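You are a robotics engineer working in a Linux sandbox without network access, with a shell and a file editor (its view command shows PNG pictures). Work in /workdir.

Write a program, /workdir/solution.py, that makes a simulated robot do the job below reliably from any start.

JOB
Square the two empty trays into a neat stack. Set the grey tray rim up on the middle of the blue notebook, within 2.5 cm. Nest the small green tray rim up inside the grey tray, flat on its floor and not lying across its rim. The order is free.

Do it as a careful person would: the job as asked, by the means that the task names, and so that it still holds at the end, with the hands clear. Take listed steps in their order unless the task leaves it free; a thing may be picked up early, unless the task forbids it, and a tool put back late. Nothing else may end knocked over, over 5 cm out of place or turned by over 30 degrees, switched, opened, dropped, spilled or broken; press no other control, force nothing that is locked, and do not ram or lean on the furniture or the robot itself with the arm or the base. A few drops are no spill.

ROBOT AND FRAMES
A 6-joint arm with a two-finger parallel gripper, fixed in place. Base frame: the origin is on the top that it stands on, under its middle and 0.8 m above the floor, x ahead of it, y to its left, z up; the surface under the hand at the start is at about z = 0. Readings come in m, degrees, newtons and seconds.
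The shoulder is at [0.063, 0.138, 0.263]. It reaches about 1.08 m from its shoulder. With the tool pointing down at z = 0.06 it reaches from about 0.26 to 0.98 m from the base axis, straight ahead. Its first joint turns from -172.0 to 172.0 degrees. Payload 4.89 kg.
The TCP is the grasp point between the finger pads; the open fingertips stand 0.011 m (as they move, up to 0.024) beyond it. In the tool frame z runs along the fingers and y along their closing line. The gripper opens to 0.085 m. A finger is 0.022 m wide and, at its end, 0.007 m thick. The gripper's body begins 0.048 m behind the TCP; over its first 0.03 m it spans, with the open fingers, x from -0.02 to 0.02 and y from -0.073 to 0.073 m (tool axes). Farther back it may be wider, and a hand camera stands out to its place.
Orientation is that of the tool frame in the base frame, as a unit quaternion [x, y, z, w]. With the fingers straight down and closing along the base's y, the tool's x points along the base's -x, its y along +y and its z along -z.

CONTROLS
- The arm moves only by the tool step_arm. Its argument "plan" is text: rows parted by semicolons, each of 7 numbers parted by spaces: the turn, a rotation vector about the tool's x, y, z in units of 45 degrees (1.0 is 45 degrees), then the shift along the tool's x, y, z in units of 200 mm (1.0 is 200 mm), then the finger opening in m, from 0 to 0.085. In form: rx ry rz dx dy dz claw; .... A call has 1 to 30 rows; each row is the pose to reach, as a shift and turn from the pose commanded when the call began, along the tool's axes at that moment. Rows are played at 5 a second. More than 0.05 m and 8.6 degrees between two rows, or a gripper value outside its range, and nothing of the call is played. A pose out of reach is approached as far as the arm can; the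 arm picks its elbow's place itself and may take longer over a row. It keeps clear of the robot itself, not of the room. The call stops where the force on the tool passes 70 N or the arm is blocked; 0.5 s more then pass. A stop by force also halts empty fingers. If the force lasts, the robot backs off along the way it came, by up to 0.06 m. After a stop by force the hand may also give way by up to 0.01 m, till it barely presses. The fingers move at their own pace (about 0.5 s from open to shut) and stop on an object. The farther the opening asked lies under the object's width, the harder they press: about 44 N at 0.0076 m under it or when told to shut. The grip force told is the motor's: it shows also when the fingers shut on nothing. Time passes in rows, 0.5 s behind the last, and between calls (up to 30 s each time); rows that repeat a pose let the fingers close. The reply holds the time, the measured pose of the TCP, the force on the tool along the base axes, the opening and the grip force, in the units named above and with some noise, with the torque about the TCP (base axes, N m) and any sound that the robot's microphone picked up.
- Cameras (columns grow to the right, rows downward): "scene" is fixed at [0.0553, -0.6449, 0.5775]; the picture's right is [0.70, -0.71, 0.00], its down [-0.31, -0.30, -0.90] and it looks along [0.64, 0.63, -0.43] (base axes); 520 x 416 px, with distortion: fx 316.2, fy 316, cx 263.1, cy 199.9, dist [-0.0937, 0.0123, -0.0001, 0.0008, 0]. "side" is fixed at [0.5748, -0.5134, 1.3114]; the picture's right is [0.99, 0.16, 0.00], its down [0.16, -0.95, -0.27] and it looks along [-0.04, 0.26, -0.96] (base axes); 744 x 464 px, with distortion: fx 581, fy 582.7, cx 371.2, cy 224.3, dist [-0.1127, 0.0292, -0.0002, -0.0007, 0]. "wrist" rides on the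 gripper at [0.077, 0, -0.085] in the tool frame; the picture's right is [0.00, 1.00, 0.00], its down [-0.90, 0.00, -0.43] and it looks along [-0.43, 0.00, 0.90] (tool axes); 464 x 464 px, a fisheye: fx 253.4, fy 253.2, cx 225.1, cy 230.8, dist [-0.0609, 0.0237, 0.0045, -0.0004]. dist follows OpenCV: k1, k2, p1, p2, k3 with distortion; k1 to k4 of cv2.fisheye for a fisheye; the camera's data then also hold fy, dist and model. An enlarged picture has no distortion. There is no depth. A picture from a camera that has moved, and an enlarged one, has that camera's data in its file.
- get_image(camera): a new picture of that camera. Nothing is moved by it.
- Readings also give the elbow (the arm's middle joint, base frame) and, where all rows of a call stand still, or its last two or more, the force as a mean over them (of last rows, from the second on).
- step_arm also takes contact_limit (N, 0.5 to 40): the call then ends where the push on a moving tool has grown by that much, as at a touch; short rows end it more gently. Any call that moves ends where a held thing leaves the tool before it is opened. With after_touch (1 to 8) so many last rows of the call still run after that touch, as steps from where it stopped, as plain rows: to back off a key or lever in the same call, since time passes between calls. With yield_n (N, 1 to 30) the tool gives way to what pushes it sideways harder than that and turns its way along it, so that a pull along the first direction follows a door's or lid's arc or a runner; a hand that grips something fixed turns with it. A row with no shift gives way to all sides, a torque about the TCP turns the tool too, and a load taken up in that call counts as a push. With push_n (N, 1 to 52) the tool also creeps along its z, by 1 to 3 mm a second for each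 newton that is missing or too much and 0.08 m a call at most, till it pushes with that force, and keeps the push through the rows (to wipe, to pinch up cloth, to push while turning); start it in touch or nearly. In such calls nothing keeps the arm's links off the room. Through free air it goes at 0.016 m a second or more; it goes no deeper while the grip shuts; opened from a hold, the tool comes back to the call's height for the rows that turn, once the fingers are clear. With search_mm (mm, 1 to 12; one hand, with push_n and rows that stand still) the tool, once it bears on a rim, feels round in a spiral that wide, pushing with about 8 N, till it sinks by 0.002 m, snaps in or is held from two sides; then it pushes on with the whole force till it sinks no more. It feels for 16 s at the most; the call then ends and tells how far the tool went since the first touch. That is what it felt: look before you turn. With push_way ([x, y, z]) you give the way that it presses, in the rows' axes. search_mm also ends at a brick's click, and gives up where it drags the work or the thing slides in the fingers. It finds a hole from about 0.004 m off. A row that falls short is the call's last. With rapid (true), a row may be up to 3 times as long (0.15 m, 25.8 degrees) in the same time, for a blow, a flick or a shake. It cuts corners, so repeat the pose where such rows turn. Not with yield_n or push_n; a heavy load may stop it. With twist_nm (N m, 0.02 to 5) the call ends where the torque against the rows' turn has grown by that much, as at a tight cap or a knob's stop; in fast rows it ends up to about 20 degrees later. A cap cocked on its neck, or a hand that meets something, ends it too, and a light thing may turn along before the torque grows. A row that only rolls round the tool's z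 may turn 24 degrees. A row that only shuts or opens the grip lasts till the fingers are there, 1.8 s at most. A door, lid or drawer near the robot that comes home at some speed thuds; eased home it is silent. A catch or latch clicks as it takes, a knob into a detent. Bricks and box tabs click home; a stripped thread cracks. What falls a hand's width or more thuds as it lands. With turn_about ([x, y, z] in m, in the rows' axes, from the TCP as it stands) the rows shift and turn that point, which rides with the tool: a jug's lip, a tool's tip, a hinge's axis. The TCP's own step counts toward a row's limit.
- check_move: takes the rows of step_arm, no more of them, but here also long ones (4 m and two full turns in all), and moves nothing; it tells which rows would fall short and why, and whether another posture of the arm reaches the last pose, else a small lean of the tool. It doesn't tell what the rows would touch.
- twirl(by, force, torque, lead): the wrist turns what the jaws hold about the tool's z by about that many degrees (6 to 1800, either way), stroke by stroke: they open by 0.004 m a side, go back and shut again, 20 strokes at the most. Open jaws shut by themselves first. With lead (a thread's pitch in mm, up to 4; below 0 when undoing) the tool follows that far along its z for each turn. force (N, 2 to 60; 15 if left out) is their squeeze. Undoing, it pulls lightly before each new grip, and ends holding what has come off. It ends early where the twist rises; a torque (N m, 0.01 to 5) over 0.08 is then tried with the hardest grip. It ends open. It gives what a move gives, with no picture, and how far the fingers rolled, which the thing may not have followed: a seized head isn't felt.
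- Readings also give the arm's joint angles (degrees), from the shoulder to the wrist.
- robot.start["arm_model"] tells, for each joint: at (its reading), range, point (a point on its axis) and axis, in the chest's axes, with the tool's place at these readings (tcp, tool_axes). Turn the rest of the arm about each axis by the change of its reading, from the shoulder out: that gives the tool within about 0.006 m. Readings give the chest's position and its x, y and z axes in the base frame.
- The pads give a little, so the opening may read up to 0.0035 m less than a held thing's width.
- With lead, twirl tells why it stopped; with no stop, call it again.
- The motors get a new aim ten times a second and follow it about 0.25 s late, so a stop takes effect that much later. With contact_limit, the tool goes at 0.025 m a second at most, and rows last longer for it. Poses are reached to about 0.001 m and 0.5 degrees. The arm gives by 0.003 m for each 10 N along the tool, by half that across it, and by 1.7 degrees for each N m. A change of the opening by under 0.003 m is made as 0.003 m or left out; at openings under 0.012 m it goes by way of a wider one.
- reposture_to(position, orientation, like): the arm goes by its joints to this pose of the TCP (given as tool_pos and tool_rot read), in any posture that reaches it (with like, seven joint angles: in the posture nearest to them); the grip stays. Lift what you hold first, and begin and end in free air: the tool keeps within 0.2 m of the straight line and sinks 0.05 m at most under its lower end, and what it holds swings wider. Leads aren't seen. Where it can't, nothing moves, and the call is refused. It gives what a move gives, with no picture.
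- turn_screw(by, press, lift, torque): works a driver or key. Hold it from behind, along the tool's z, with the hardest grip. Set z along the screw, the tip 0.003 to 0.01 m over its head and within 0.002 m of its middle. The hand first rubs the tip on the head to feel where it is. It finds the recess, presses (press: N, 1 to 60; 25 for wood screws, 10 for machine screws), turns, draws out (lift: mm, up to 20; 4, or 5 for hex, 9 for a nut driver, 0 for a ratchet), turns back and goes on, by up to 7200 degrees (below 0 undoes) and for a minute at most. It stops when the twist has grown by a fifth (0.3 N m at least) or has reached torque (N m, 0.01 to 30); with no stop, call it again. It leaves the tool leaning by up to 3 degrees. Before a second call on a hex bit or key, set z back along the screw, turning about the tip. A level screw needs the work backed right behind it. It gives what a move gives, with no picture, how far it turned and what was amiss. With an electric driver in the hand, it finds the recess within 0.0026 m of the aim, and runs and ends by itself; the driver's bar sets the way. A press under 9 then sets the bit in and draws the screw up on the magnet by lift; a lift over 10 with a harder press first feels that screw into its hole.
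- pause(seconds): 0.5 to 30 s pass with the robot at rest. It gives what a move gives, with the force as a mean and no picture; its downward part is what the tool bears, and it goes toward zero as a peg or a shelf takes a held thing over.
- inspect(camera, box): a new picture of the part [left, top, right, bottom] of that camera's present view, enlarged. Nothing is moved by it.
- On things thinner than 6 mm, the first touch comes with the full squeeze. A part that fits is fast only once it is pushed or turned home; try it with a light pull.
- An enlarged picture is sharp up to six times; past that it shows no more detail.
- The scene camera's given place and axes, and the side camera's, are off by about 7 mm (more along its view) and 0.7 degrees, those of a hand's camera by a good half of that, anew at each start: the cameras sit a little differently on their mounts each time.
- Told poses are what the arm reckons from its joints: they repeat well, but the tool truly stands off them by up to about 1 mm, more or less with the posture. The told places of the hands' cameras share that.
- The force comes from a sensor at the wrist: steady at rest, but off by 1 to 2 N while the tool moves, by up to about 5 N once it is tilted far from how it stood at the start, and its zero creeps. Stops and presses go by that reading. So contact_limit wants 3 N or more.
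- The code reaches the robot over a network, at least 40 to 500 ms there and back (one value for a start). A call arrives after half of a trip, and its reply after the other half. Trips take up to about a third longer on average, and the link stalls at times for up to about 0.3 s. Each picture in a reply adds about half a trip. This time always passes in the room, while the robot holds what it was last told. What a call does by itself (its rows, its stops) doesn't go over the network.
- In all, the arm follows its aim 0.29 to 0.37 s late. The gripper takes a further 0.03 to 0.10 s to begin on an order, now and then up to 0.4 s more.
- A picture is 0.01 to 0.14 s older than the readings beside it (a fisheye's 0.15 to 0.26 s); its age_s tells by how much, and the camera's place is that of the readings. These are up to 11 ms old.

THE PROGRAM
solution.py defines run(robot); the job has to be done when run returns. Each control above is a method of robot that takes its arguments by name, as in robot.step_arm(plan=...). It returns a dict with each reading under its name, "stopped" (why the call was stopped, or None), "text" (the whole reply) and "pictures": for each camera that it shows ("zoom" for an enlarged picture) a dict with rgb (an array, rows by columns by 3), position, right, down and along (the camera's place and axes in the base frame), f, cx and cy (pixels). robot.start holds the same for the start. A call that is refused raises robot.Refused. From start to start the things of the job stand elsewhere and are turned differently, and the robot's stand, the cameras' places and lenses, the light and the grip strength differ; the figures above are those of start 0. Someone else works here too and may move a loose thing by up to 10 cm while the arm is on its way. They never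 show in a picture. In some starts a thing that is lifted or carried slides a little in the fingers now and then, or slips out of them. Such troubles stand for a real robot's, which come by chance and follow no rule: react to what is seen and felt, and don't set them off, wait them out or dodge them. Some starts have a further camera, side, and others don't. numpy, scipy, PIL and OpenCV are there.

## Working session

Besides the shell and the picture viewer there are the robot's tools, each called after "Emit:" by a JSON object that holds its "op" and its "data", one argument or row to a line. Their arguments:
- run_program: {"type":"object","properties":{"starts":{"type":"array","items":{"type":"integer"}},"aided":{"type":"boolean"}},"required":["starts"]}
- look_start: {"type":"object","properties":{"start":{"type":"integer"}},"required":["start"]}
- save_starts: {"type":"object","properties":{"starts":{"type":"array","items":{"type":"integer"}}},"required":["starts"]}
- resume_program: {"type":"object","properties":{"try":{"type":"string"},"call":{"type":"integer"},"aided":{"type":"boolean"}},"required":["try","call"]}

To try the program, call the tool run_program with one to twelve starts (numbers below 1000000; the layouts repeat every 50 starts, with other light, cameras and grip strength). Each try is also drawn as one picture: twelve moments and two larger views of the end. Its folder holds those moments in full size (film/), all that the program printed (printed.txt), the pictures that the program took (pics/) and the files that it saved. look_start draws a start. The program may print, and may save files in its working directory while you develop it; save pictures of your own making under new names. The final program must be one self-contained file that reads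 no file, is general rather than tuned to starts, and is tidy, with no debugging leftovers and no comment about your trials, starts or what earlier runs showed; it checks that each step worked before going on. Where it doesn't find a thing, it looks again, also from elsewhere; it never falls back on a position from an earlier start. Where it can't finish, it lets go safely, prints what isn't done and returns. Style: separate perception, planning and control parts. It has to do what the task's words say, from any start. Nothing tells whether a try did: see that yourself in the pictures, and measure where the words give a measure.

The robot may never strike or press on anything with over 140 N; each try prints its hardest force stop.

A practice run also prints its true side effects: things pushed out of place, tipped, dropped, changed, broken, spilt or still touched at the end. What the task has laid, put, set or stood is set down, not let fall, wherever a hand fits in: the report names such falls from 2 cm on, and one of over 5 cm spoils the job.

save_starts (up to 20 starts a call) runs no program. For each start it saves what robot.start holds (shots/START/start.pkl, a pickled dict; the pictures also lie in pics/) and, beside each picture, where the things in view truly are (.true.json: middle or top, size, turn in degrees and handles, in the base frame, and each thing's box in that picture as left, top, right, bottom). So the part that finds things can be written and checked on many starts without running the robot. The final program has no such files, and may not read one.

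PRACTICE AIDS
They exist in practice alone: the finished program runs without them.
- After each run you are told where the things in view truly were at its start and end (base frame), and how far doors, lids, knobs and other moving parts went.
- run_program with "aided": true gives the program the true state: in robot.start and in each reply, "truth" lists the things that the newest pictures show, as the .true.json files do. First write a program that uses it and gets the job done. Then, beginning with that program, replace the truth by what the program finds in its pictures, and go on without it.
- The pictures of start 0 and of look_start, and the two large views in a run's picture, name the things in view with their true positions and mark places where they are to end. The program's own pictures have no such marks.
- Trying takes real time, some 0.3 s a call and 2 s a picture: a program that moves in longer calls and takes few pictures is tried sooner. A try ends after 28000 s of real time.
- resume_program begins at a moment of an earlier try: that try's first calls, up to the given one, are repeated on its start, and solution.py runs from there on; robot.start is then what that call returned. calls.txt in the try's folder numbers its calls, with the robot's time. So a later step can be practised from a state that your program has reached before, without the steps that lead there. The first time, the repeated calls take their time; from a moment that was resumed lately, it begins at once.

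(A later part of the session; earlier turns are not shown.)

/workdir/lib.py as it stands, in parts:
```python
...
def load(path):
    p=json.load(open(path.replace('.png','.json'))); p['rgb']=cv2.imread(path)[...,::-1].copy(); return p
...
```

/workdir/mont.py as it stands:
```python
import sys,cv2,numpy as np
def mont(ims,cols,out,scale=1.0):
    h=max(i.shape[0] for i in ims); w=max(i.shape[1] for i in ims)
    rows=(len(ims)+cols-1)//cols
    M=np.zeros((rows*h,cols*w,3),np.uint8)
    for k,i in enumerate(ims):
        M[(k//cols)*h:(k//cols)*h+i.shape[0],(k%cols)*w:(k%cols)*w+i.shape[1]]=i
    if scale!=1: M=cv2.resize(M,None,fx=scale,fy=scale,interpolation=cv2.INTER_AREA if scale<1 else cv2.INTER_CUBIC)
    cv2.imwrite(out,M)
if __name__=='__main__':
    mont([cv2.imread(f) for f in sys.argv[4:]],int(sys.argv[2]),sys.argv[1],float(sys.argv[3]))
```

```bash
cd /workdir && ls -la . src runs && cat src/a_head.py src/b_percept.py
```

```text
.:
total 80
drwxr-xr-x  8 agent agent 4096 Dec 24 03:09 .
drwxr-xr-x 22 root  root  4096 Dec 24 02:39 ..
-rw-r--r--  1 agent agent 2324 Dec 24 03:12 ev.py
-rw-r--r--  1 agent agent 3478 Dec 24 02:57 exp2.py
-rw-r--r--  1 agent agent 4935 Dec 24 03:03 exp3.py
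-rw-r--r--  1 agent agent 1178 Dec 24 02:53 lib.py
-rw-r--r--  1 agent agent  577 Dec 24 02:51 mont.py
drwxr-xr-x  2 agent agent 4096 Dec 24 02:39 pics
drwxr-xr-x  9 agent agent 4096 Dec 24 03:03 runs
drwxr-xr-x 32 agent agent 4096 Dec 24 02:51 shots
-rw-r--r--  1 agent agent 4935 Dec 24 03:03 solution.py
drwxr-xr-x  2 agent agent 4096 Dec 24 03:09 src
drwxr-xr-x  3 agent agent 4096 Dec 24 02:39 start0
-rw-r--r--  1 agent agent  554 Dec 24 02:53 t1.py
-rw-r--r--  1 agent agent 1177 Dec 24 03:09 t2.py
-rw-r--r--  1 agent agent  701 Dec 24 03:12 t3.py
-rw-r--r--  1 agent agent  679 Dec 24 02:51 tab.py
drwxr-xr-x  2 agent agent 4096 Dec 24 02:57 view

runs:
total 36
drwxr-xr-x 9 agent agent 4096 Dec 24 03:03 .
drwxr-xr-x 8 agent agent 4096 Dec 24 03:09 ..
drwxr-xr-x 4 agent agent 4096 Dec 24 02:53 003_start0
drwxr-xr-x 4 agent agent 4096 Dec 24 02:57 004_start0
drwxr-xr-x 4 agent agent 4096 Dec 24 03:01 005_start0
drwxr-xr-x 4 agent agent 4096 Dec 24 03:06 006_start1
drwxr-xr-x 4 agent agent 4096 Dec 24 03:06 006_start2
drwxr-xr-x 4 agent agent 4096 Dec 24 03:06 006_start3
drwxr-xr-x 4 agent agent 4096 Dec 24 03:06 006_start4

src:
total 28
drwxr-xr-x 2 agent agent  4096 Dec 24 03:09 .
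drwxr-xr-x 8 agent agent  4096 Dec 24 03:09 ..
-rw-r--r-- 1 agent agent  3448 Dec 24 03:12 a_head.py
-rw-r--r-- 1 agent agent 14522 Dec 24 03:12 b_percept.py
"""Nest the green tray in the grey tray and stand the pair on the middle of the notebook.

Perception fits the outlines of the three things in the hand camera's pictures, planning turns
their poses into views, grasps and goals, control moves the arm, and the job ties them together
in a loop of looking, acting and checking. Lengths are in metres and angles in degrees.
"""
from collections import namedtuple
from itertools import product

import cv2
import numpy as np
from scipy.optimize import least_squares
from scipy.spatial.transform import Rotation

# ------------------------------------------------------------------------------------------------
# Geometry
# ------------------------------------------------------------------------------------------------

# A thing's frame lies in the middle of its underside, with x along its length and z up.
Shape = namedtuple("Shape", "name length width height")
GREEN = Shape("green tray", 0.100, 0.070, 0.014)
GREY = Shape("grey tray", 0.130, 0.080, 0.016)
BOOK = Shape("notebook", 0.210, 0.149, 0.013)
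WALL = 0.003
FLOOR = 0.0035
UP = np.array([0.0, 0.0, 1.0])

# The hand's frame lies at the TCP, with y along the closing line and z up the fingers.
HAND_TO_TOOL = np.diag([-1.0, 1.0, -1.0])
CAMERA_ON_HAND = np.array([-0.077, 0.0, 0.085])
FINGER_HALF_WIDTH = 0.011
FULL_OPENING = 0.085


class Pose:
    """A rigid frame: an origin and a matrix whose columns are its axes."""

    def __init__(self, origin=(0.0, 0.0, 0.0), axes=None):
        self.origin = np.array(origin, float)
        self.axes = np.eye(3) if axes is None else np.array(axes, float)

    @classmethod
    def level(cls, origin, yaw=0.0):
        return cls(origin, Rotation.from_euler("z", yaw, degrees=True).as_matrix())

    @classmethod
    def of_vector(cls, vector):
        """The pose given by a shift and a rotation vector in degrees."""
        return cls(vector[:3], Rotation.from_rotvec(np.array(vector[3:]), degrees=True).as_matrix())

    def __matmul__(self, other):
        return Pose(self.apply(other.origin), self.axes @ other.axes)

    def apply(self, points):
        return np.asarray(points) @ self.axes.T + self.origin

    def inverse(self):
        return Pose(-self.axes.T @ self.origin, self.axes.T)

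    def shifted(self, shift):
        return Pose(self.origin + shift, self.axes)

    def at_height(self, z):
        return Pose([*self.origin[:2], z], self.axes)

    @property
    def turn(self):
        return Rotation.from_matrix(self.axes).as_rotvec(degrees=True)

    @property
    def yaw(self):
        return np.degrees(np.arctan2(self.axes[1, 0], self.axes[0, 0]))

    @property
    def tilt(self):
        return np.degrees(np.arccos(min(1.0, abs(self.axes[2, 2]))))


def wrap(angle, period=360.0):
    return (angle + period / 2) % period - period / 2


def heading(yaw):
    return np.array([np.cos(np.radians(yaw)), np.sin(np.radians(yaw)), 0.0])


def apart(first, second):
    """The level distance between two poses."""
    return np.linalg.norm((first.origin - second.origin)[:2])


def corners(shape, z=0.0):
    return np.array([[x * shape.length / 2, y * shape.width / 2, z]
                     for x, y in ((1, 1), (-1, 1), (-1, -1), (1, -1))])


def fingertip_reach(opening):
    """How far the fingertips stand beyond the TCP; they swing on links as the gripper shuts."""
    link = 0.057
    return 0.024 - link + np.sqrt(link ** 2 - (opening / 2 - 0.006) ** 2)


# ------------------------------------------------------------------------------------------------
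# Perception
# ------------------------------------------------------------------------------------------------

Colours = namedtuple("Colours", "green blue wood grey pale")
Edges = namedtuple("Edges", "view points tangents rays visible")
Sighting = namedtuple("Sighting", "pose support")

EDGE_ROUNDING = 0.001
FOOT_INSET = 0.0012
EDGE_NOISE = 0.5  # pixels

# How far a guessed pose may be off: along its x, y and z, then about them.
MOUNT_DOUBT = np.array([0.003, 0.003, 0.003, 0.3, 0.3, 0.3])
FREE = np.array([0.05, 0.05, 0.03, 15.0, 15.0, 30.0])
LEVEL = np.array([0.05, 0.05, 0.03, 0.05, 0.05, 30.0])
FLAT = np.array([0.05, 0.05, 0.0003, 0.05, 0.05, 30.0])


def classify(rgb):
    """Sort pixels into the colours of the things, the bench's wood, and pale floor or glare."""
    r, g, b = rgb[..., 0], rgb[..., 1], rgb[..., 2]
    high, low = rgb.max(-1), rgb.min(-1)
    scale = high + 14.0
    green = (g - np.maximum(r, b)) / scale > 0.13
    blue = (b - np.maximum(r, g)) / scale > np.interp(high, (130, 200), (0.16, 0.07))
    blue &= g - r < 0.52 * (b - r)
    wood = ((r - b) / scale > 0.3) & (r > 0.97 * g) & (g > b)
    plain = ((high - low) / scale < 0.3) & ~green & ~blue
    return Colours(green, blue, wood, plain & (high <= 190), plain & (high > 190))


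def outline_cues(shape, rgb):
    """A signal that falls across the thing's outline, and what may lie inside and outside it."""
    r, g, b = rgb[..., 0], rgb[..., 1], rgb[..., 2]
    colours = classify(rgb)
    if shape is GREEN:
        return g - np.maximum(r, b), colours.green, ~colours.green
    if shape is BOOK:
        return b - np.maximum(r, g), colours.blue, ~colours.blue
    high, low = rgb.max(-1), rgb.min(-1)
    tinted = colours.wood & (high - low < 0.42 * high) & (high < 160)
    return (np.minimum(low, 150.0) - high, colours.grey | tinted,
            (colours.wood & ~tinted) | colours.blue | colours.pale)


def gripper_hulls(opening):
    """Convex pieces that cover the gripper, in the hand's frame."""
    tip, pad = -fingertip_reach(opening), opening / 2
    sections = [(0.0125, pad - 0.001, pad + 0.011, tip - 0.001),
                (0.0135, pad - 0.001, pad + 0.019, tip + 0.036),
                (0.0150, pad - 0.003, pad + 0.033, tip + 0.044),
                (0.0200, 0.0, 0.052 + pad / 2, 0.068),
                (0.0400, 0.0, 0.060, 0.088)]
    hulls = [np.array([[x * half, side * y, z] for half, inner, outer, z in pair
                       for x in (-1, 1) for y in (inner, outer)])
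             for pair in zip(sections, sections[1:]) for side in (-1, 1)]
    return hulls + [np.array(list(product((-0.02, 0.02), (-0.03, 0.03), (0.045, 0.088))))]


class View:
    """A picture with its camera. The mount is the hand camera's offset from its told place."""

    def __init__(self, picture, mount=Pose(), hand=None, opening=0.0):
        self.rgb = picture["rgb"].astype(np.float32)
        axes = np.array([picture["right"], picture["down"], picture["along"]]).T
        self.told = Pose(picture["position"], Rotation.from_matrix(axes).as_matrix())
        self.mount = mount
        self.focal = np.array([picture["f"], picture.get("fy", picture["f"])])
        self.centre = np.array([picture["cx"], picture["cy"]])
        self.fisheye = picture.get("model") == "fisheye"
        self.dist = np.array(picture.get("dist", np.zeros(5)), float)
        self.clear = (cv2.blur(self.rgb.max(-1), (5, 5)) > 3).astype(np.uint8)
        if hand is not None:
            for hull in gripper_hulls(opening):
                self.hide(hand.apply(hull))

    @property
    def camera(self):
        return self.told @ self.mount

    def project(self, points):
        x, y, z = np.moveaxis(self.camera.inverse().apply(points), -1, 0)
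        radius = np.maximum(np.hypot(x, y), 1e-9)
        angle = np.arctan2(radius, z)
        if self.fisheye:
            gain = self._bend(angle) / radius
            u, v = x * gain, y * gain
        else:
            k1, k2, p1, p2, k3 = self.dist
            x, y = x / np.maximum(z, 1e-6), y / np.maximum(z, 1e-6)
            r2 = x * x + y * y
            gain = 1 + r2 * (k1 + r2 * (k2 + r2 * k3))
            u = x * gain + 2 * p1 * x * y + p2 * (r2 + 2 * x * x)
            v = y * gain + 2 * p2 * x * y + p1 * (r2 + 2 * y * y)
        pixels = np.stack([u, v], -1) * self.focal + self.centre
        pixels[angle > (1.7 if self.fisheye else 1.0)] = -1000.0
        return pixels

    def rays(self, pixels):
        """Unit rays through pixels of the hand camera, in that camera's frame."""
        flat = (pixels - self.centre) / self.focal
        radius = np.maximum(np.linalg.norm(flat, axis=-1), 1e-9)
        angles = np.linspace(0.0, 1.5, 600)
        angle = np.interp(radius, self._bend(angles), angles)
        return np.column_stack([flat * (np.sin(angle) / radius)[:, None], np.cos(angle)])

    def _bend(self, angle):
        return angle * np.polyval([*self.dist[3::-1], 1.0], angle ** 2)

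    def sample(self, pixels):
        """The colours at a grid of pixels, and whether the scene shows there."""
        pixels = pixels.astype(np.float32)
        return (cv2.remap(self.rgb, pixels, None, cv2.INTER_LINEAR),
                cv2.remap(self.clear, pixels, None, cv2.INTER_NEAREST) > 0)

    def hide(self, hull):
        """Mark the part of the picture behind a convex body as showing nothing."""
        share = np.linspace(0.0, 1.0, 5)[:, None, None, None]
        pixels = self.project((hull[:, None] * share + hull[None] * (1 - share)).reshape(-1, 3))
        pixels = pixels[pixels[:, 0] > -1000.0]
        if len(pixels) > 2:
            cv2.fillConvexPoly(self.clear, cv2.convexHull(pixels.round().astype(np.int32)), 0)


def search(view, shape, around, span):
    """The level pose near a point where the thing's colours best fill its footprint, or None.

    The footprint scores for the thing's colours inside it and for other colours around it.
    """
    cell = max(0.002, span / 110)
    steps = np.arange(-span - shape.length * 0.7, span + shape.length * 0.7, cell)
    x, y = np.meshgrid(around[0] + steps, around[1] + steps)
    top = np.full_like(x, around[2] + shape.height)
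    rgb, clear = view.sample(view.project(np.stack([x, y, top], -1)))
    green, blue, wood, grey, pale = (layer.astype(np.float32) for layer in classify(rgb))
    if shape is GREEN:
        within, without = 2 * green - 1, 1 - 2 * green
    elif shape is GREY:
        within, without = 3 * grey + 2.5 * green - 2, wood + blue + 0.5 * green - grey
    else:
        within, without = 2 * blue + green + pale + 0.6 * grey - 1, 1 - 2 * blue
    within, without = within * clear, without * clear
    margin = max(0.012, 2.5 * cell)
    half = int((np.hypot(shape.length, shape.width) / 2 + 1.5 * margin) / cell)
    u, v = np.meshgrid(*[np.arange(-half, half + 1) * cell] * 2)
    best, found = (0.55 if shape is BOOK else 1.0), None
    for yaw in range(0, 180, 4):
        c, s, _ = heading(yaw)
        out = np.maximum(abs(u * c + v * s) - shape.length / 2, abs(v * c - u * s) - shape.width / 2)
        inner = (out < 0).astype(np.float32)
        ring = ((out >= 0) & (out < margin)).astype(np.float32)
        inside = cv2.filter2D(within, -1, inner / inner.sum(), borderType=cv2.BORDER_CONSTANT)
        outside = cv2.filter2D(without, -1, ring / ring.sum(), borderType=cv2.BORDER_CONSTANT)
        score = np.where(inside > 0.15, inside + outside, 0.0)
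        place = np.unravel_index(score.argmax(), score.shape)
        if score[place] > best:
            best, found = score[place], Pose.level([x[place], y[place], around[2]], yaw)
    return found and Sighting(found, best / 2)


def outline(shape, eye):
    """Points on the straight edges that bound the thing as seen from a point in its frame."""
    half = np.array([shape.length, shape.width, 0.0]) / 2
    points, tangents = [], []
    for normal in np.array([[1.0, 0, 0], [0, 1.0, 0], [-1.0, 0, 0], [0, -1.0, 0]]):
        tangent = np.cross(UP, normal)
        out, along = abs(half @ normal) - EDGE_ROUNDING, abs(half @ tangent) - 0.009
        rim = normal * out + UP * (shape.height - EDGE_ROUNDING)
        foot = normal * (out - FOOT_INSET) + UP * EDGE_ROUNDING
        wall_shows = shape is not BOOK and np.cross(tangent, rim - foot) @ (eye - rim) > 0
        for offset in np.linspace(-along, along, int(along / shape.length * 60)):
            points.append((foot if wall_shows else rim) + tangent * offset)
            tangents.append(tangent)
    return np.array(points), np.array(tangents)


def find_edges(view, shape, pose, reach):
    """Look across the expected outline, reach pixels to either side, for where it truly lies."""
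    points, tangents = outline(shape, pose.inverse().apply(view.camera.origin))
    pixels = view.project(pose.apply(points))
    along = view.project(pose.apply(points + 0.001 * tangents)) - pixels
    along /= np.maximum(np.linalg.norm(along, axis=1, keepdims=True), 1e-9)
    across = np.column_stack([-along[:, 1], along[:, 0]])
    offsets = np.arange(-reach - 3, reach + 3.1, 0.5)
    lines = pixels[:, None] + across[:, None] * offsets[:, None]
    samples = [view.sample(lines + along[:, None] * side) for side in (-1.0, 0.0, 1.0)]
    rgb, clear = np.mean([rgb for rgb, _ in samples], 0), samples[1][1]
    signal, inner, outer = outline_cues(shape, rgb)
    fall = signal[:, 5:-7] - signal[:, 7:-5]
    offsets = offsets[6:-6]
    valid = ((inner[:, 1:-11] | inner[:, 3:-9]) & outer[:, 10:-2] & outer[:, 12:]
             & clear[:, :-12] & clear[:, 12:] & (fall > 3))
    score = np.where(valid, np.sqrt(abs(fall)) * np.exp(-0.5 * (offsets / reach) ** 2), 0.0)
    peak = offsets[score.argmax(1)]
    for _ in range(3):
        weight = np.maximum(fall, 0) ** 2 * (abs(offsets - peak[:, None]) < 1.8) + 1e-9
        peak = weight @ offsets / weight.sum(1)
    middle = clear.shape[1] // 2
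    visible = clear[:, middle - 6] & clear[:, middle + 6]
    if shape is not GREEN:
        visible &= ~classify(rgb[:, middle - 2:middle + 3]).green.any(1)
    found = visible & valid.any(1)
    rays = view.rays(pixels + across * peak[:, None])
    return Edges(view, points[found], tangents[found], rays[found], visible.sum())


def misfit(edges, pose, mount):
    """How many pixels outside the outline of the thing at this pose each found edge point lies."""
    camera = pose.inverse() @ edges.view.told @ mount
    sight = edges.points - camera.origin
    normal = np.cross(sight, edges.tangents)
    distance = np.linalg.norm(normal, axis=1)
    rays = edges.rays @ camera.axes.T
    angle = (normal * rays).sum(1) / distance - EDGE_ROUNDING / np.linalg.norm(sight, axis=1)
    return angle * edges.view.focal[0]


def soften(pixels):
    """Residuals whose squares are a Cauchy loss, so that stray edge points count for little."""
    scaled = pixels / EDGE_NOISE
    return np.sign(scaled) * np.sqrt(2.0 * np.log1p(scaled ** 2 / 2.0))


def support(edge_sets, pose, mount):
    """The share of the visible outline that agrees with the pose; zero if little is visible."""
    agreeing = sum((abs(misfit(edges, pose, mount)) < 1.5).sum() for edges in edge_sets)
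    return agreeing / max(sum(edges.visible for edges in edge_sets), 30)


def fit(views, shape, guess, doubt=FREE, reaches=(14, 9, 5, 3)):
    """Fit a thing's pose to its outline in the views; doubt is how far the guess may be off."""
    mount, change = views[0].mount, np.zeros(6)

    def posed(change):
        return guess @ Pose.of_vector(change * doubt)

    for reach in reaches:
        edge_sets = [find_edges(view, shape, posed(change), reach) for view in views]
        slack = max(1.0, reach / 3)

        def residuals(change):
            pose = posed(change)
            return np.concatenate([soften(misfit(edges, pose, mount) / slack)
                                   for edges in edge_sets] + [change])

        change = least_squares(residuals, change, method="lm", max_nfev=140).x
    return Sighting(posed(change), support(edge_sets, posed(change), mount))


def fit_resting(views, shape, guess):
    """Fit a thing that lies still; if it is nearly level, it is level."""
    if shape is BOOK:
        return fit(views, shape, guess, FLAT)
    free = fit(views, shape, guess)
    if free.pose.tilt > 2.5:
        return free
    level = Pose.level(free.pose.origin, free.pose.yaw)
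    return fit(views, shape, level, LEVEL, reaches=(4, 3))


def clutter_points(view, around, things):
    """Places on the bench near a point that show anything but bare wood, floor or the things."""
    steps = np.arange(-0.3, 0.3, 0.01)
    x, y = np.meshgrid(around[0] + steps, around[1] + steps)
    places = np.stack([x, y, np.zeros_like(x)], -1)
    rgb, clear = view.sample(view.project(places))
    colours = classify(rgb)
    floor = colours.pale | (colours.grey & (rgb.max(-1) > 110))
    taken = clear & ~(colours.wood | colours.blue | floor)
    for pose in things:
        taken &= np.linalg.norm(places[..., :2] - pose.origin[:2], axis=-1) > 0.085
    return places[taken][:, :2]


def calibrate(views, guesses):
    """Fit the hand camera's mount together with the things that several views of theirs show.

    guesses maps each shape to its rough pose and the doubt in that. Returns the mount and the
    weakest support that any view gives to any thing.
    """
    shapes = list(guesses)
    change = np.zeros(6 + 6 * len(shapes))

    def unpack(change):
        mount, *rest = change.reshape(-1, 6)
        return Pose.of_vector(mount * MOUNT_DOUBT), [
            guesses[shape][0] @ Pose.of_vector(part * guesses[shape][1])
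            for shape, part in zip(shapes, rest)]

    for reach in (18, 12, 6, 3, 3):
        mount, poses = unpack(change)
        for view in views:
            view.mount = mount
        edge_sets = [(index, find_edges(view, shape, poses[index], reach))
                     for index, shape in enumerate(shapes) for view in views]
        slack = max(1.0, reach / 3)

        def residuals(change):
            mount, poses = unpack(change)
            return np.concatenate([soften(misfit(edges, poses[index], mount) / slack)
                                   for index, edges in edge_sets] + [change])

        change = least_squares(residuals, change, method="lm", max_nfev=400).x
    mount, poses = unpack(change)
    return mount, min(support([edges], poses[index], mount) for index, edges in edge_sets)
```

```bash
cd /workdir && cat exp3.py && cat ev.py
```

```text
import numpy as np, pickle
from scipy.spatial.transform import Rotation as Rot

def down(yaw):
    return Rot.from_euler('z', yaw, degrees=True) * Rot.from_quat([0, 1, 0, 0])
u = lambda d: np.array([np.cos(np.radians(d)), np.sin(np.radians(d)), 0])
def near(a, ref, per): return ref + (a - ref + per / 2) % per - per / 2

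class Arm:
    def __init__(s, robot):
        s.r = robot; s.last = robot.start; s.w = 0.085
        s.p = np.array(s.last['tool_pos']); s.yaw = 0.0
    def go(s, p, yaw=None, w=None, step=0.04, hold=0, **kw):
        p = np.array(p, float); yaw = s.yaw if yaw is None else yaw
        w = s.w if w is None else w
        d = down(s.yaw).inv().apply(p - s.p); rv = np.array([0, 0, -(yaw - s.yaw)])
        n = int(max(1, np.ceil(np.linalg.norm(d) / step), np.ceil(np.linalg.norm(rv) / 8)))
        n = min(n, 30 - hold)
        rows = ['%.5f %.5f %.5f %.5f %.5f %.5f %.4f' % (*(rv * k / n / 45), *(d * k / n / 0.2), w) for k in range(1, n + 1)]
        rows += rows[-1:] * hold
        s.last = l = s.r.step_arm(plan=';'.join(rows), **kw)
        s.p, s.yaw, s.w = p, yaw, w
        if s.last['stopped']:
            s.p = np.array(s.last['tool_pos']); x = Rot.from_quat(s.last['tool_rot']).apply([-1, 0, 0]); s.yaw = near(np.degrees(np.arctan2(x[1], x[0])), yaw, 360)
        print('   go', p.round(4), round(yaw), w, '|', l['clock'], l['tool_pos'], l['wrist_force'], l['width'], l['grasp_force'], l['stopped'], {k: l[k] for k in l if k not in robot_keys})
        return s.last
robot_keys = {'mean force'}
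def run(robot):
    robot_keys.update(robot.start.keys()); robot_keys.add("joints allow a turn about the tool's z of")
    a = Arm(robot)
    log = []; T = {}
    N = {'green pass tray': 'green', 'grey cell tray': 'grey', 'notebook': 'book'}
    def upd(r):
        for t in r['truth']:
            if t['name'] in N: T[N[t['name']]] = t
    def snap(tag):
        r = robot.get_image(camera='wrist'); upd(r)
        log.append((tag, {k: v for k, v in a.last.items() if k != 'truth'}, r['pictures']['wrist'], dict(T)))
        print(tag, [(n, T[n]['centre'], T[n]['yaw'], T[n]['tilt']) for n in sorted(T)])
    C = lambda n: np.array(T[n]['centre'])
    def beta(p): return np.degrees(np.arctan2(p[1], p[0] - 0.06))
    def view(c, yaw, z, tag):
        a.go([*(c + 0.077 * u(yaw))[:2], z], yaw, hold=1); snap(tag)
    upd(robot.start)
    print('start', [(n, T[n]['centre'], T[n]['yaw'], T[n]['tilt']) for n in sorted(T)])
    rel = [0.0125, 0.014, 0.016][int(round(a.p[0] * 1e4)) % 3]
    a.go([*a.p[:2], 0.40], w=0.018)
    b = beta(C('green'))
    view(C('green'), b, 0.40, 'high')
    view(C('green'), b, 0.2, 'mid')
    view(C('green'), b + 90, 0.08, 'cal')
    view(C('green'), b, 0.08, 'cal')
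    view(C('green'), b - 90, 0.08, 'cal')
    for it in range(3):
        gy = near(T['green']['yaw'], b + 20, 180)
        gp = C('green') + u(gy) * 0.0485
        a.go([*gp[:2], 0.07], gy - 90); snap('pre')
        if np.linalg.norm(C('green') + u(gy) * 0.0485 - gp) > 0.002: continue
        a.go([*gp[:2], gp[2] - 0.001 + 0.024], step=0.005, contact_limit=5)
        a.go(a.p, w=0.0, hold=1); snap('shut')
        a.go([*a.p[:2], 0.060], step=0.005, hold=1)
        if a.last['width'] < 0.001: snap('lost'); a.go([*a.p[:2], 0.08], w=0.018); continue
        ty = near(T['grey']['yaw'], gy, 180)
        q = C('grey') + u(ty) * (0.0485 - 0.002)
        a.go([*q[:2], a.p[2]], ty - 90, hold=1); snap('hover')
        if a.last['width'] < 0.001: a.go([*a.p[:2], 0.08], w=0.018); snap('lost'); continue
        e = C('grey') - u(ty) * 0.002 - C('green')
        a.go([*(a.p + e)[:2], 0.053], hold=1); snap('hover')
        a.go([*a.p[:2], 0.028], step=0.004, contact_limit=4); snap('in')
        a.go(a.p, w=rel)
        a.go([*a.p[:2], 0.08], step=0.015)
        view(C('grey'), a.yaw, 0.08, 'check')
        if C('green')[2] < 0.012: break
        a.go(a.p, w=0.018)
    for it in range(3):
        view(C('book'), beta(C('book')), 0.2, 'book')
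        gy = near(T['grey']['yaw'], beta(C('grey')), 180)
        a.go([*C('grey')[:2], 0.06], gy, w=0.085); snap('pre')
        a.go([*C('grey')[:2], C('grey')[2] - 0.008 + 0.003 + 0.013], step=0.005, contact_limit=5)
        a.go(a.p, w=0.0, hold=1); snap('shut')
        a.go([*a.p[:2], 0.045], step=0.007, hold=1)
        if a.last['width'] < 0.07: a.go([*a.p[:2], 0.08], w=0.018); snap('lost'); continue
        a.go([*C('book')[:2], 0.045], near(T['book']['yaw'], gy, 90), step=0.025, hold=1); snap('hover')
        if a.last['width'] < 0.07 or a.last['stopped']: a.go(a.p, w=0.085); a.go([*a.p[:2], 0.08]); snap('lost'); continue
        a.go([*(a.p + C('book') - C('grey'))[:2], 0.045])
        a.go([*a.p[:2], 0.02], step=0.004, contact_limit=4)
        a.go(a.p, w=0.085)
        a.go([*a.p[:2], 0.08], step=0.015)
        a.go(a.p, w=0.018)
        view(C('grey'), a.yaw, 0.10, 'final')
        break
    pickle.dump(log, open('log.pkl', 'wb'))
import pickle,sys,time,glob
exec(open('src/a_head.py').read()); exec(open('src/b_percept.py').read())
from mont import mont
np.set_printoptions(precision=2,suppress=True,linewidth=200)
SH={'green':GREEN,'grey':GREY,'book':BOOK}
def tpose(n,t):
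    return Pose.level([*t['centre'][:2],t['centre'][2]-SH[n].height/2],t['yaw']+(90 if n=='book' else 0))
def mk(e,mount=Pose()):
    tag,r,pic,T=e
    return View(pic,mount,Pose(r['tool_pos'],Rotation.from_quat(r['tool_rot']).as_matrix()@HAND_TO_TOOL),r['width'])
def err(p,t):
    d=t.inverse()@p
    return '%s yaw %.2f tilt %.1f'%(d.origin*1000,wrap(d.yaw,180),d.tilt)
def draw(v,items,s=2):
    im=v.rgb[...,::-1].astype(np.uint8).copy(); im[v.clear==0]=im[v.clear==0]//2+np.array([60,0,60],np.uint8)
    im=cv2.resize(im,None,fx=s,fy=s,interpolation=cv2.INTER_CUBIC)
    for sh,p in items:
        e=find_edges(v,sh,p,3); m=misfit(e,p,v.mount)
        px=v.project(v.camera.apply(e.rays))
        for q,mm in zip(px,m): cv2.circle(im,tuple(((q+.5)*s-.5).round().astype(int)),2,(255,255,0) if abs(mm)<.7 else (0,255,255) if abs(mm)<1.5 else (0,0,255),-1)
    return im
if __name__=='__main__':
  ims=[]
  for run in sys.argv[1:]:
    log=pickle.load(open(f'runs/{run}/log.pkl','rb'))
    views=[mk(e) for e in log[1:5]]; T=log[1][3]
    t=time.time()
    g=search(views[0],GREEN,[*T['green']['centre'][:2],0.012],0.12).pose; y=search(views[0],GREY,[*T['green']['centre'][:2],0],0.12).pose
    print(run,'search',err(g,tpose('green',T['green'])),err(y,tpose('grey',T['grey'])),round(time.time()-t,2))
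    g=fit(views[:1],GREEN,g); y=fit(views[:1],GREY,y,FLAT)
    mount,sup=calibrate(views,{GREEN:(g.pose,FREE),GREY:(y.pose,FLAT)})
    print('  mount',mount.origin*1000,mount.turn,sup,round(time.time()-t,2))
    for k,e in enumerate(log[1:]):
        v=mk(e,mount); items=[]; out=''
        for n in ['green','grey']+(['book'] if e[0] in('book','final') or k>=13 else []):
            if e[0]=='book' and n!='book': continue
            tp=tpose(n,e[3][n]); s=fit([v],SH[n],tp,FLAT if n=='book' or (n=='grey' and k<12) else FREE); items.append((SH[n],s.pose))
            out+=' | %s %s s%.2f'%(n,err(s.pose,tp),s.support)
        if k in (4,6,7,10,11,13,14): print('  ',e[0],out)
        if k in (1,4,7,9,11,13): ims.append(draw(v,items,1.4))
  mont(ims[:6],3,'view/a.png')
```

```bash
cd /workdir && python3 ev.py 006_start1 006_start2 006_start3 006_start4; cat mont.py; python3 -c "
import pickle
log=pickle.load(open('runs/006_start2/log.pkl','rb'))
for k,e in enumerate(log): print(k,e[0],e[1]['tool_pos'],e[1]['width'], e[3]['green'])
"
```

```text
006_start1 search [ 1.62 -2.32 -4.  ] yaw 2.00 tilt 0.0 [ 0.68 -1.88  0.  ] yaw 2.00 tilt 0.0 0.53
  mount [ 0.88 -1.56 -4.25] [-0.12 -0.24 -0.12] 0.9743589743589743 0.9
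   pre  | green [ 0.55 -0.28 -0.91] yaw 0.08 tilt 1.0 s0.98 | grey [ 1.13 -0.74 -0.23] yaw 0.31 tilt 0.0 s1.00
   hover  | green [ 0.37 -2.75 -3.34] yaw -0.75 tilt 3.2 s1.00 | grey [ 1.15 -0.24 -0.13] yaw 0.78 tilt 0.0 s1.00
   hover  | green [-0.18 -2.17 -4.78] yaw -0.96 tilt 3.9 s1.00 | grey [ 1.03 -0.13 -0.14] yaw 0.51 tilt 0.0 s1.00
   book  | book [-0.31 -3.27 -0.66] yaw 0.00 tilt 0.0 s1.00
   pre  | green [-0.18 -0.7  -0.39] yaw -0.11 tilt 0.5 s1.00 | grey [ 0.86 -0.88 -0.34] yaw 0.04 tilt 0.0 s1.00
   hover  | green [-0.52 -0.45 -0.98] yaw -0.59 tilt 3.5 s0.88 | grey [ 2.78 -0.79 -0.14] yaw -0.09 tilt 3.8 s0.75 | book [-0.47 -3.74 -0.88] yaw 0.03 tilt 0.0 s0.92
   final  | green [-0.32  0.5  -0.53] yaw -0.05 tilt 0.4 s1.00 | grey [3.89 1.21 5.24] yaw 0.06 tilt 1.6 s0.69 | book [ 0.33 -3.13 -1.39] yaw 0.06 tilt 0.0 s0.88
006_start2 search [-3.94  0.69 -4.  ] yaw 2.00 tilt 0.0 [-1.37  3.76  0.  ] yaw -2.00 tilt 0.0 0.42
  mount [2.24 0.18 2.04] [-0.12  0.1   0.02] 0.9871794871794872 0.75
   pre  | green [-1.88  0.75  0.07] yaw -0.48 tilt 0.8 s1.00 | grey [0.69 2.15 0.35] yaw -0.26 tilt 0.0 s1.00
   hover  | green [-1.33 -1.56 -2.13] yaw -1.13 tilt 2.8 s1.00 | grey [-0.15  1.07  0.03] yaw -0.19 tilt 0.0 s1.00
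   hover  | green [-1.4  -1.72 -3.76] yaw -1.19 tilt 3.7 s0.90 | grey [ 0.08  0.92 -0.01] yaw 0.19 tilt 0.0 s0.97
   book  | book [ 0.26 -4.62 -0.29] yaw -0.89 tilt 0.0 s1.00
   pre  | green [0.91 1.93 1.09] yaw -0.38 tilt 0.5 s1.00 | grey [1.06 1.4  0.88] yaw -0.33 tilt 0.0 s1.00
   hover  | green [-1.24  2.3  -0.2 ] yaw -0.70 tilt 1.2 s0.74 | grey [0.26 1.63 0.66] yaw -0.44 tilt 4.4 s0.83 | book [ 0.52 -4.69 -0.45] yaw -0.86 tilt 0.0 s1.00
   final  | green [-0.98  1.25  1.11] yaw -0.42 tilt 0.4 s1.00 | grey [-0.76  1.58  1.56] yaw -0.27 tilt 0.1 s1.00 | book [ 0.38 -4.23  0.12] yaw 0.10 tilt 0.0 s1.00
006_start3 search [-3.59  2.66 -4.  ] yaw 2.00 tilt 0.0 [2.39 5.13 0.  ] yaw 2.00 tilt 0.0 0.39
  mount [-3.31  2.45 -0.05] [-0.49  0.47  0.28] 0.9743589743589743 0.8
   pre  | green [-0.29 -0.93 -1.22] yaw 0.13 tilt 1.5 s0.98 | grey [ 0.23 -0.28 -0.26] yaw 0.24 tilt 0.0 s1.00
   hover  | green [-1.11 -1.91 -4.49] yaw -0.79 tilt 4.1 s1.00 | grey [ 0.19 -0.29 -0.14] yaw 1.30 tilt 0.0 s0.94
   hover  | green [-0.94 -2.19 -3.79] yaw -0.77 tilt 3.7 s1.00 | grey [ 0.11 -0.13 -0.15] yaw 0.79 tilt 0.0 s1.00
   book  | book [-0.65 -2.77 -0.44] yaw 0.15 tilt 0.0 s1.00
   pre  | green [-0.57  0.18  0.47] yaw 0.39 tilt 1.0 s1.00 | grey [ 0.59 -0.21  0.11] yaw 0.29 tilt 0.0 s1.00
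   hover  | green [-0.17  0.35 -0.45] yaw 0.01 tilt 0.3 s0.86 | grey [0.47 0.03 0.55] yaw 0.17 tilt 0.9 s0.98 | book [-0.1  -2.91 -0.58] yaw 0.42 tilt 0.0 s1.00
   final  | green [0.01 0.85 0.8 ] yaw 0.27 tilt 0.5 s0.99 | grey [-0.8   0.21  0.85] yaw 0.21 tilt 0.3 s0.95 | book [-0.36 -2.46 -0.46] yaw 0.14 tilt 0.0 s1.00
006_start4 search [ 4.29  1.28 -4.  ] yaw 2.00 tilt 0.0 [ 3.25 -3.07  0.  ] yaw 2.00 tilt 0.0 0.4
  mount [-1.93  0.01 -1.12] [ 0.37 -0.13 -0.08] 1.0 0.72
   pre  | green [ 0.93 -0.07 -1.29] yaw -0.11 tilt 0.7 s0.98 | grey [ 1.65 -0.9  -0.46] yaw 0.17 tilt 0.0 s1.00
   hover  | green [ 0.02 -2.22 -3.01] yaw -0.47 tilt 2.1 s0.98 | grey [ 0.95 -0.34 -0.13] yaw 0.28 tilt 0.0 s0.97
   hover  | green [ 0.23 -3.1  -4.64] yaw -0.78 tilt 3.6 s0.94 | grey [ 0.87 -0.44 -0.15] yaw 0.38 tilt 0.0 s1.00
   book  | book [ 1.28 -3.46 -0.26] yaw -0.29 tilt 0.0 s1.00
   pre  | green [ 1.22 -1.39 -0.78] yaw 0.33 tilt 0.3 s1.00 | grey [ 1.75 -0.64 -0.69] yaw 0.20 tilt 0.0 s1.00
   hover  | green [ 0.75 -0.97 -0.91] yaw 0.06 tilt 0.5 s0.93 | grey [ 1.5  -1.26  0.18] yaw -0.09 tilt 1.4 s0.97 | book [ 0.37 -3.95 -0.78] yaw -0.25 tilt 0.0 s1.00
   final  | green [ 1.64 -0.46  0.33] yaw 0.08 tilt 0.1 s1.00 | grey [ 1.04 -0.75  1.18] yaw -0.07 tilt 0.4 s1.00 | book [ 1.82 -3.94 -0.55] yaw -0.32 tilt 0.0 s1.00
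import sys,cv2,numpy as np
def mont(ims,cols,out,scale=1.0):
    h=max(i.shape[0] for i in ims); w=max(i.shape[1] for i in ims)
    rows=(len(ims)+cols-1)//cols
    M=np.zeros((rows*h,cols*w,3),np.uint8)
    for k,i in enumerate(ims):
        M[(k//cols)*h:(k//cols)*h+i.shape[0],(k%cols)*w:(k%cols)*w+i.shape[1]]=i
    if scale!=1: M=cv2.resize(M,None,fx=scale,fy=scale,interpolation=cv2.INTER_AREA if scale<1 else cv2.INTER_CUBIC)
    cv2.imwrite(out,M)
if __name__=='__main__':
    mont([cv2.imread(f) for f in sys.argv[4:]],int(sys.argv[2]),sys.argv[1],float(sys.argv[3]))
0 high [0.363, -0.2617, 0.4001] 0.0179 {'name': 'green pass tray', 'centre': [0.305, -0.211, 0.023], 'size': [0.1, 0.07, 0.014], 'yaw': 10.0, 'tilt': 0, 'foot_top_z': [0.016, 0.03]}
1 mid [0.3629, -0.261, 0.2] 0.0179 {'name': 'green pass tray', 'centre': [0.305, -0.211, 0.023], 'size': [0.1, 0.07, 0.014], 'yaw': 10.0, 'tilt': 0, 'foot_top_z': [0.016, 0.03]}
2 cal [0.3544, -0.1526, 0.0801] 0.0179 {'name': 'green pass tray', 'centre': [0.305, -0.211, 0.023], 'size': [0.1, 0.07, 0.014], 'yaw': 10.0, 'tilt': 0, 'foot_top_z': [0.016, 0.03]}
3 cal [0.3626, -0.2613, 0.08] 0.0179 {'name': 'green pass tray', 'centre': [0.305, -0.211, 0.023], 'size': [0.1, 0.07, 0.014], 'yaw': 10.0, 'tilt': 0, 'foot_top_z': [0.016, 0.03]}
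4 cal [0.2546, -0.2691, 0.0801] 0.0179 {'name': 'green pass tray', 'centre': [0.305, -0.211, 0.023], 'size': [0.1, 0.07, 0.014], 'yaw': 10.0, 'tilt': 0, 'foot_top_z': [0.016, 0.03]}
5 pre [0.3522, -0.2024, 0.0699] 0.0179 {'name': 'green pass tray', 'centre': [0.305, -0.211, 0.023], 'size': [0.1, 0.07, 0.014], 'yaw': 10.0, 'tilt': 0, 'foot_top_z': [0.016, 0.03]}
6 shut [0.3523, -0.2027, 0.0463] 0.0029 {'name': 'green pass tray', 'centre': [0.305, -0.211, 0.023], 'size': [0.1, 0.07, 0.014], 'yaw': 10.0, 'tilt': 0, 'foot_top_z': [0.016, 0.03]}
7 hover [0.3159, -0.176, 0.0598] 0.0029 {'name': 'green pass tray', 'centre': [0.299, -0.222, 0.036], 'size': [0.1, 0.07, 0.014], 'yaw': 70.0, 'tilt': 0, 'foot_top_z': [0.029, 0.044]}
8 hover [0.3161, -0.176, 0.053] 0.0029 {'name': 'green pass tray', 'centre': [0.299, -0.222, 0.03], 'size': [0.1, 0.07, 0.014], 'yaw': 70.0, 'tilt': 0, 'foot_top_z': [0.022, 0.037]}
9 in [0.3162, -0.1765, 0.0342] 0.0029 {'name': 'green pass tray', 'centre': [0.3, -0.223, 0.011], 'size': [0.1, 0.07, 0.014], 'yaw': 70.0, 'tilt': 0, 'foot_top_z': [0.004, 0.018]}
10 check [0.3722, -0.2456, 0.0795] 0.0141 {'name': 'green pass tray', 'centre': [0.3, -0.223, 0.011], 'size': [0.1, 0.07, 0.014], 'yaw': 70.0, 'tilt': 0, 'foot_top_z': [0.004, 0.018]}
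11 book [0.6984, -0.2868, 0.1998] 0.0141 {'name': 'green pass tray', 'centre': [0.3, -0.223, 0.011], 'size': [0.1, 0.07, 0.014], 'yaw': 70.0, 'tilt': 0, 'foot_top_z': [0.004, 0.018]}
12 pre [0.2993, -0.2194, 0.0601] 0.0851 {'name': 'green pass tray', 'centre': [0.3, -0.223, 0.011], 'size': [0.1, 0.07, 0.014], 'yaw': 70.0, 'tilt': 0, 'foot_top_z': [0.004, 0.018]}
13 shut [0.3, -0.2198, 0.016] 0.08 {'name': 'green pass tray', 'centre': [0.3, -0.223, 0.011], 'size': [0.1, 0.07, 0.014], 'yaw': 70.0, 'tilt': 0, 'foot_top_z': [0.004, 0.018]}
14 hover [0.6279, -0.2548, 0.0448] 0.08 {'name': 'green pass tray', 'centre': [0.627, -0.257, 0.04], 'size': [0.1, 0.07, 0.014], 'yaw': 34.0, 'tilt': 0, 'foot_top_z': [0.032, 0.047]}
15 final [0.5647, -0.2977, 0.0996] 0.0179 {'name': 'green pass tray', 'centre': [0.626, -0.258, 0.024], 'size': [0.1, 0.07, 0.014], 'yaw': 34.0, 'tilt': 0, 'foot_top_z': [0.017, 0.031]}
```

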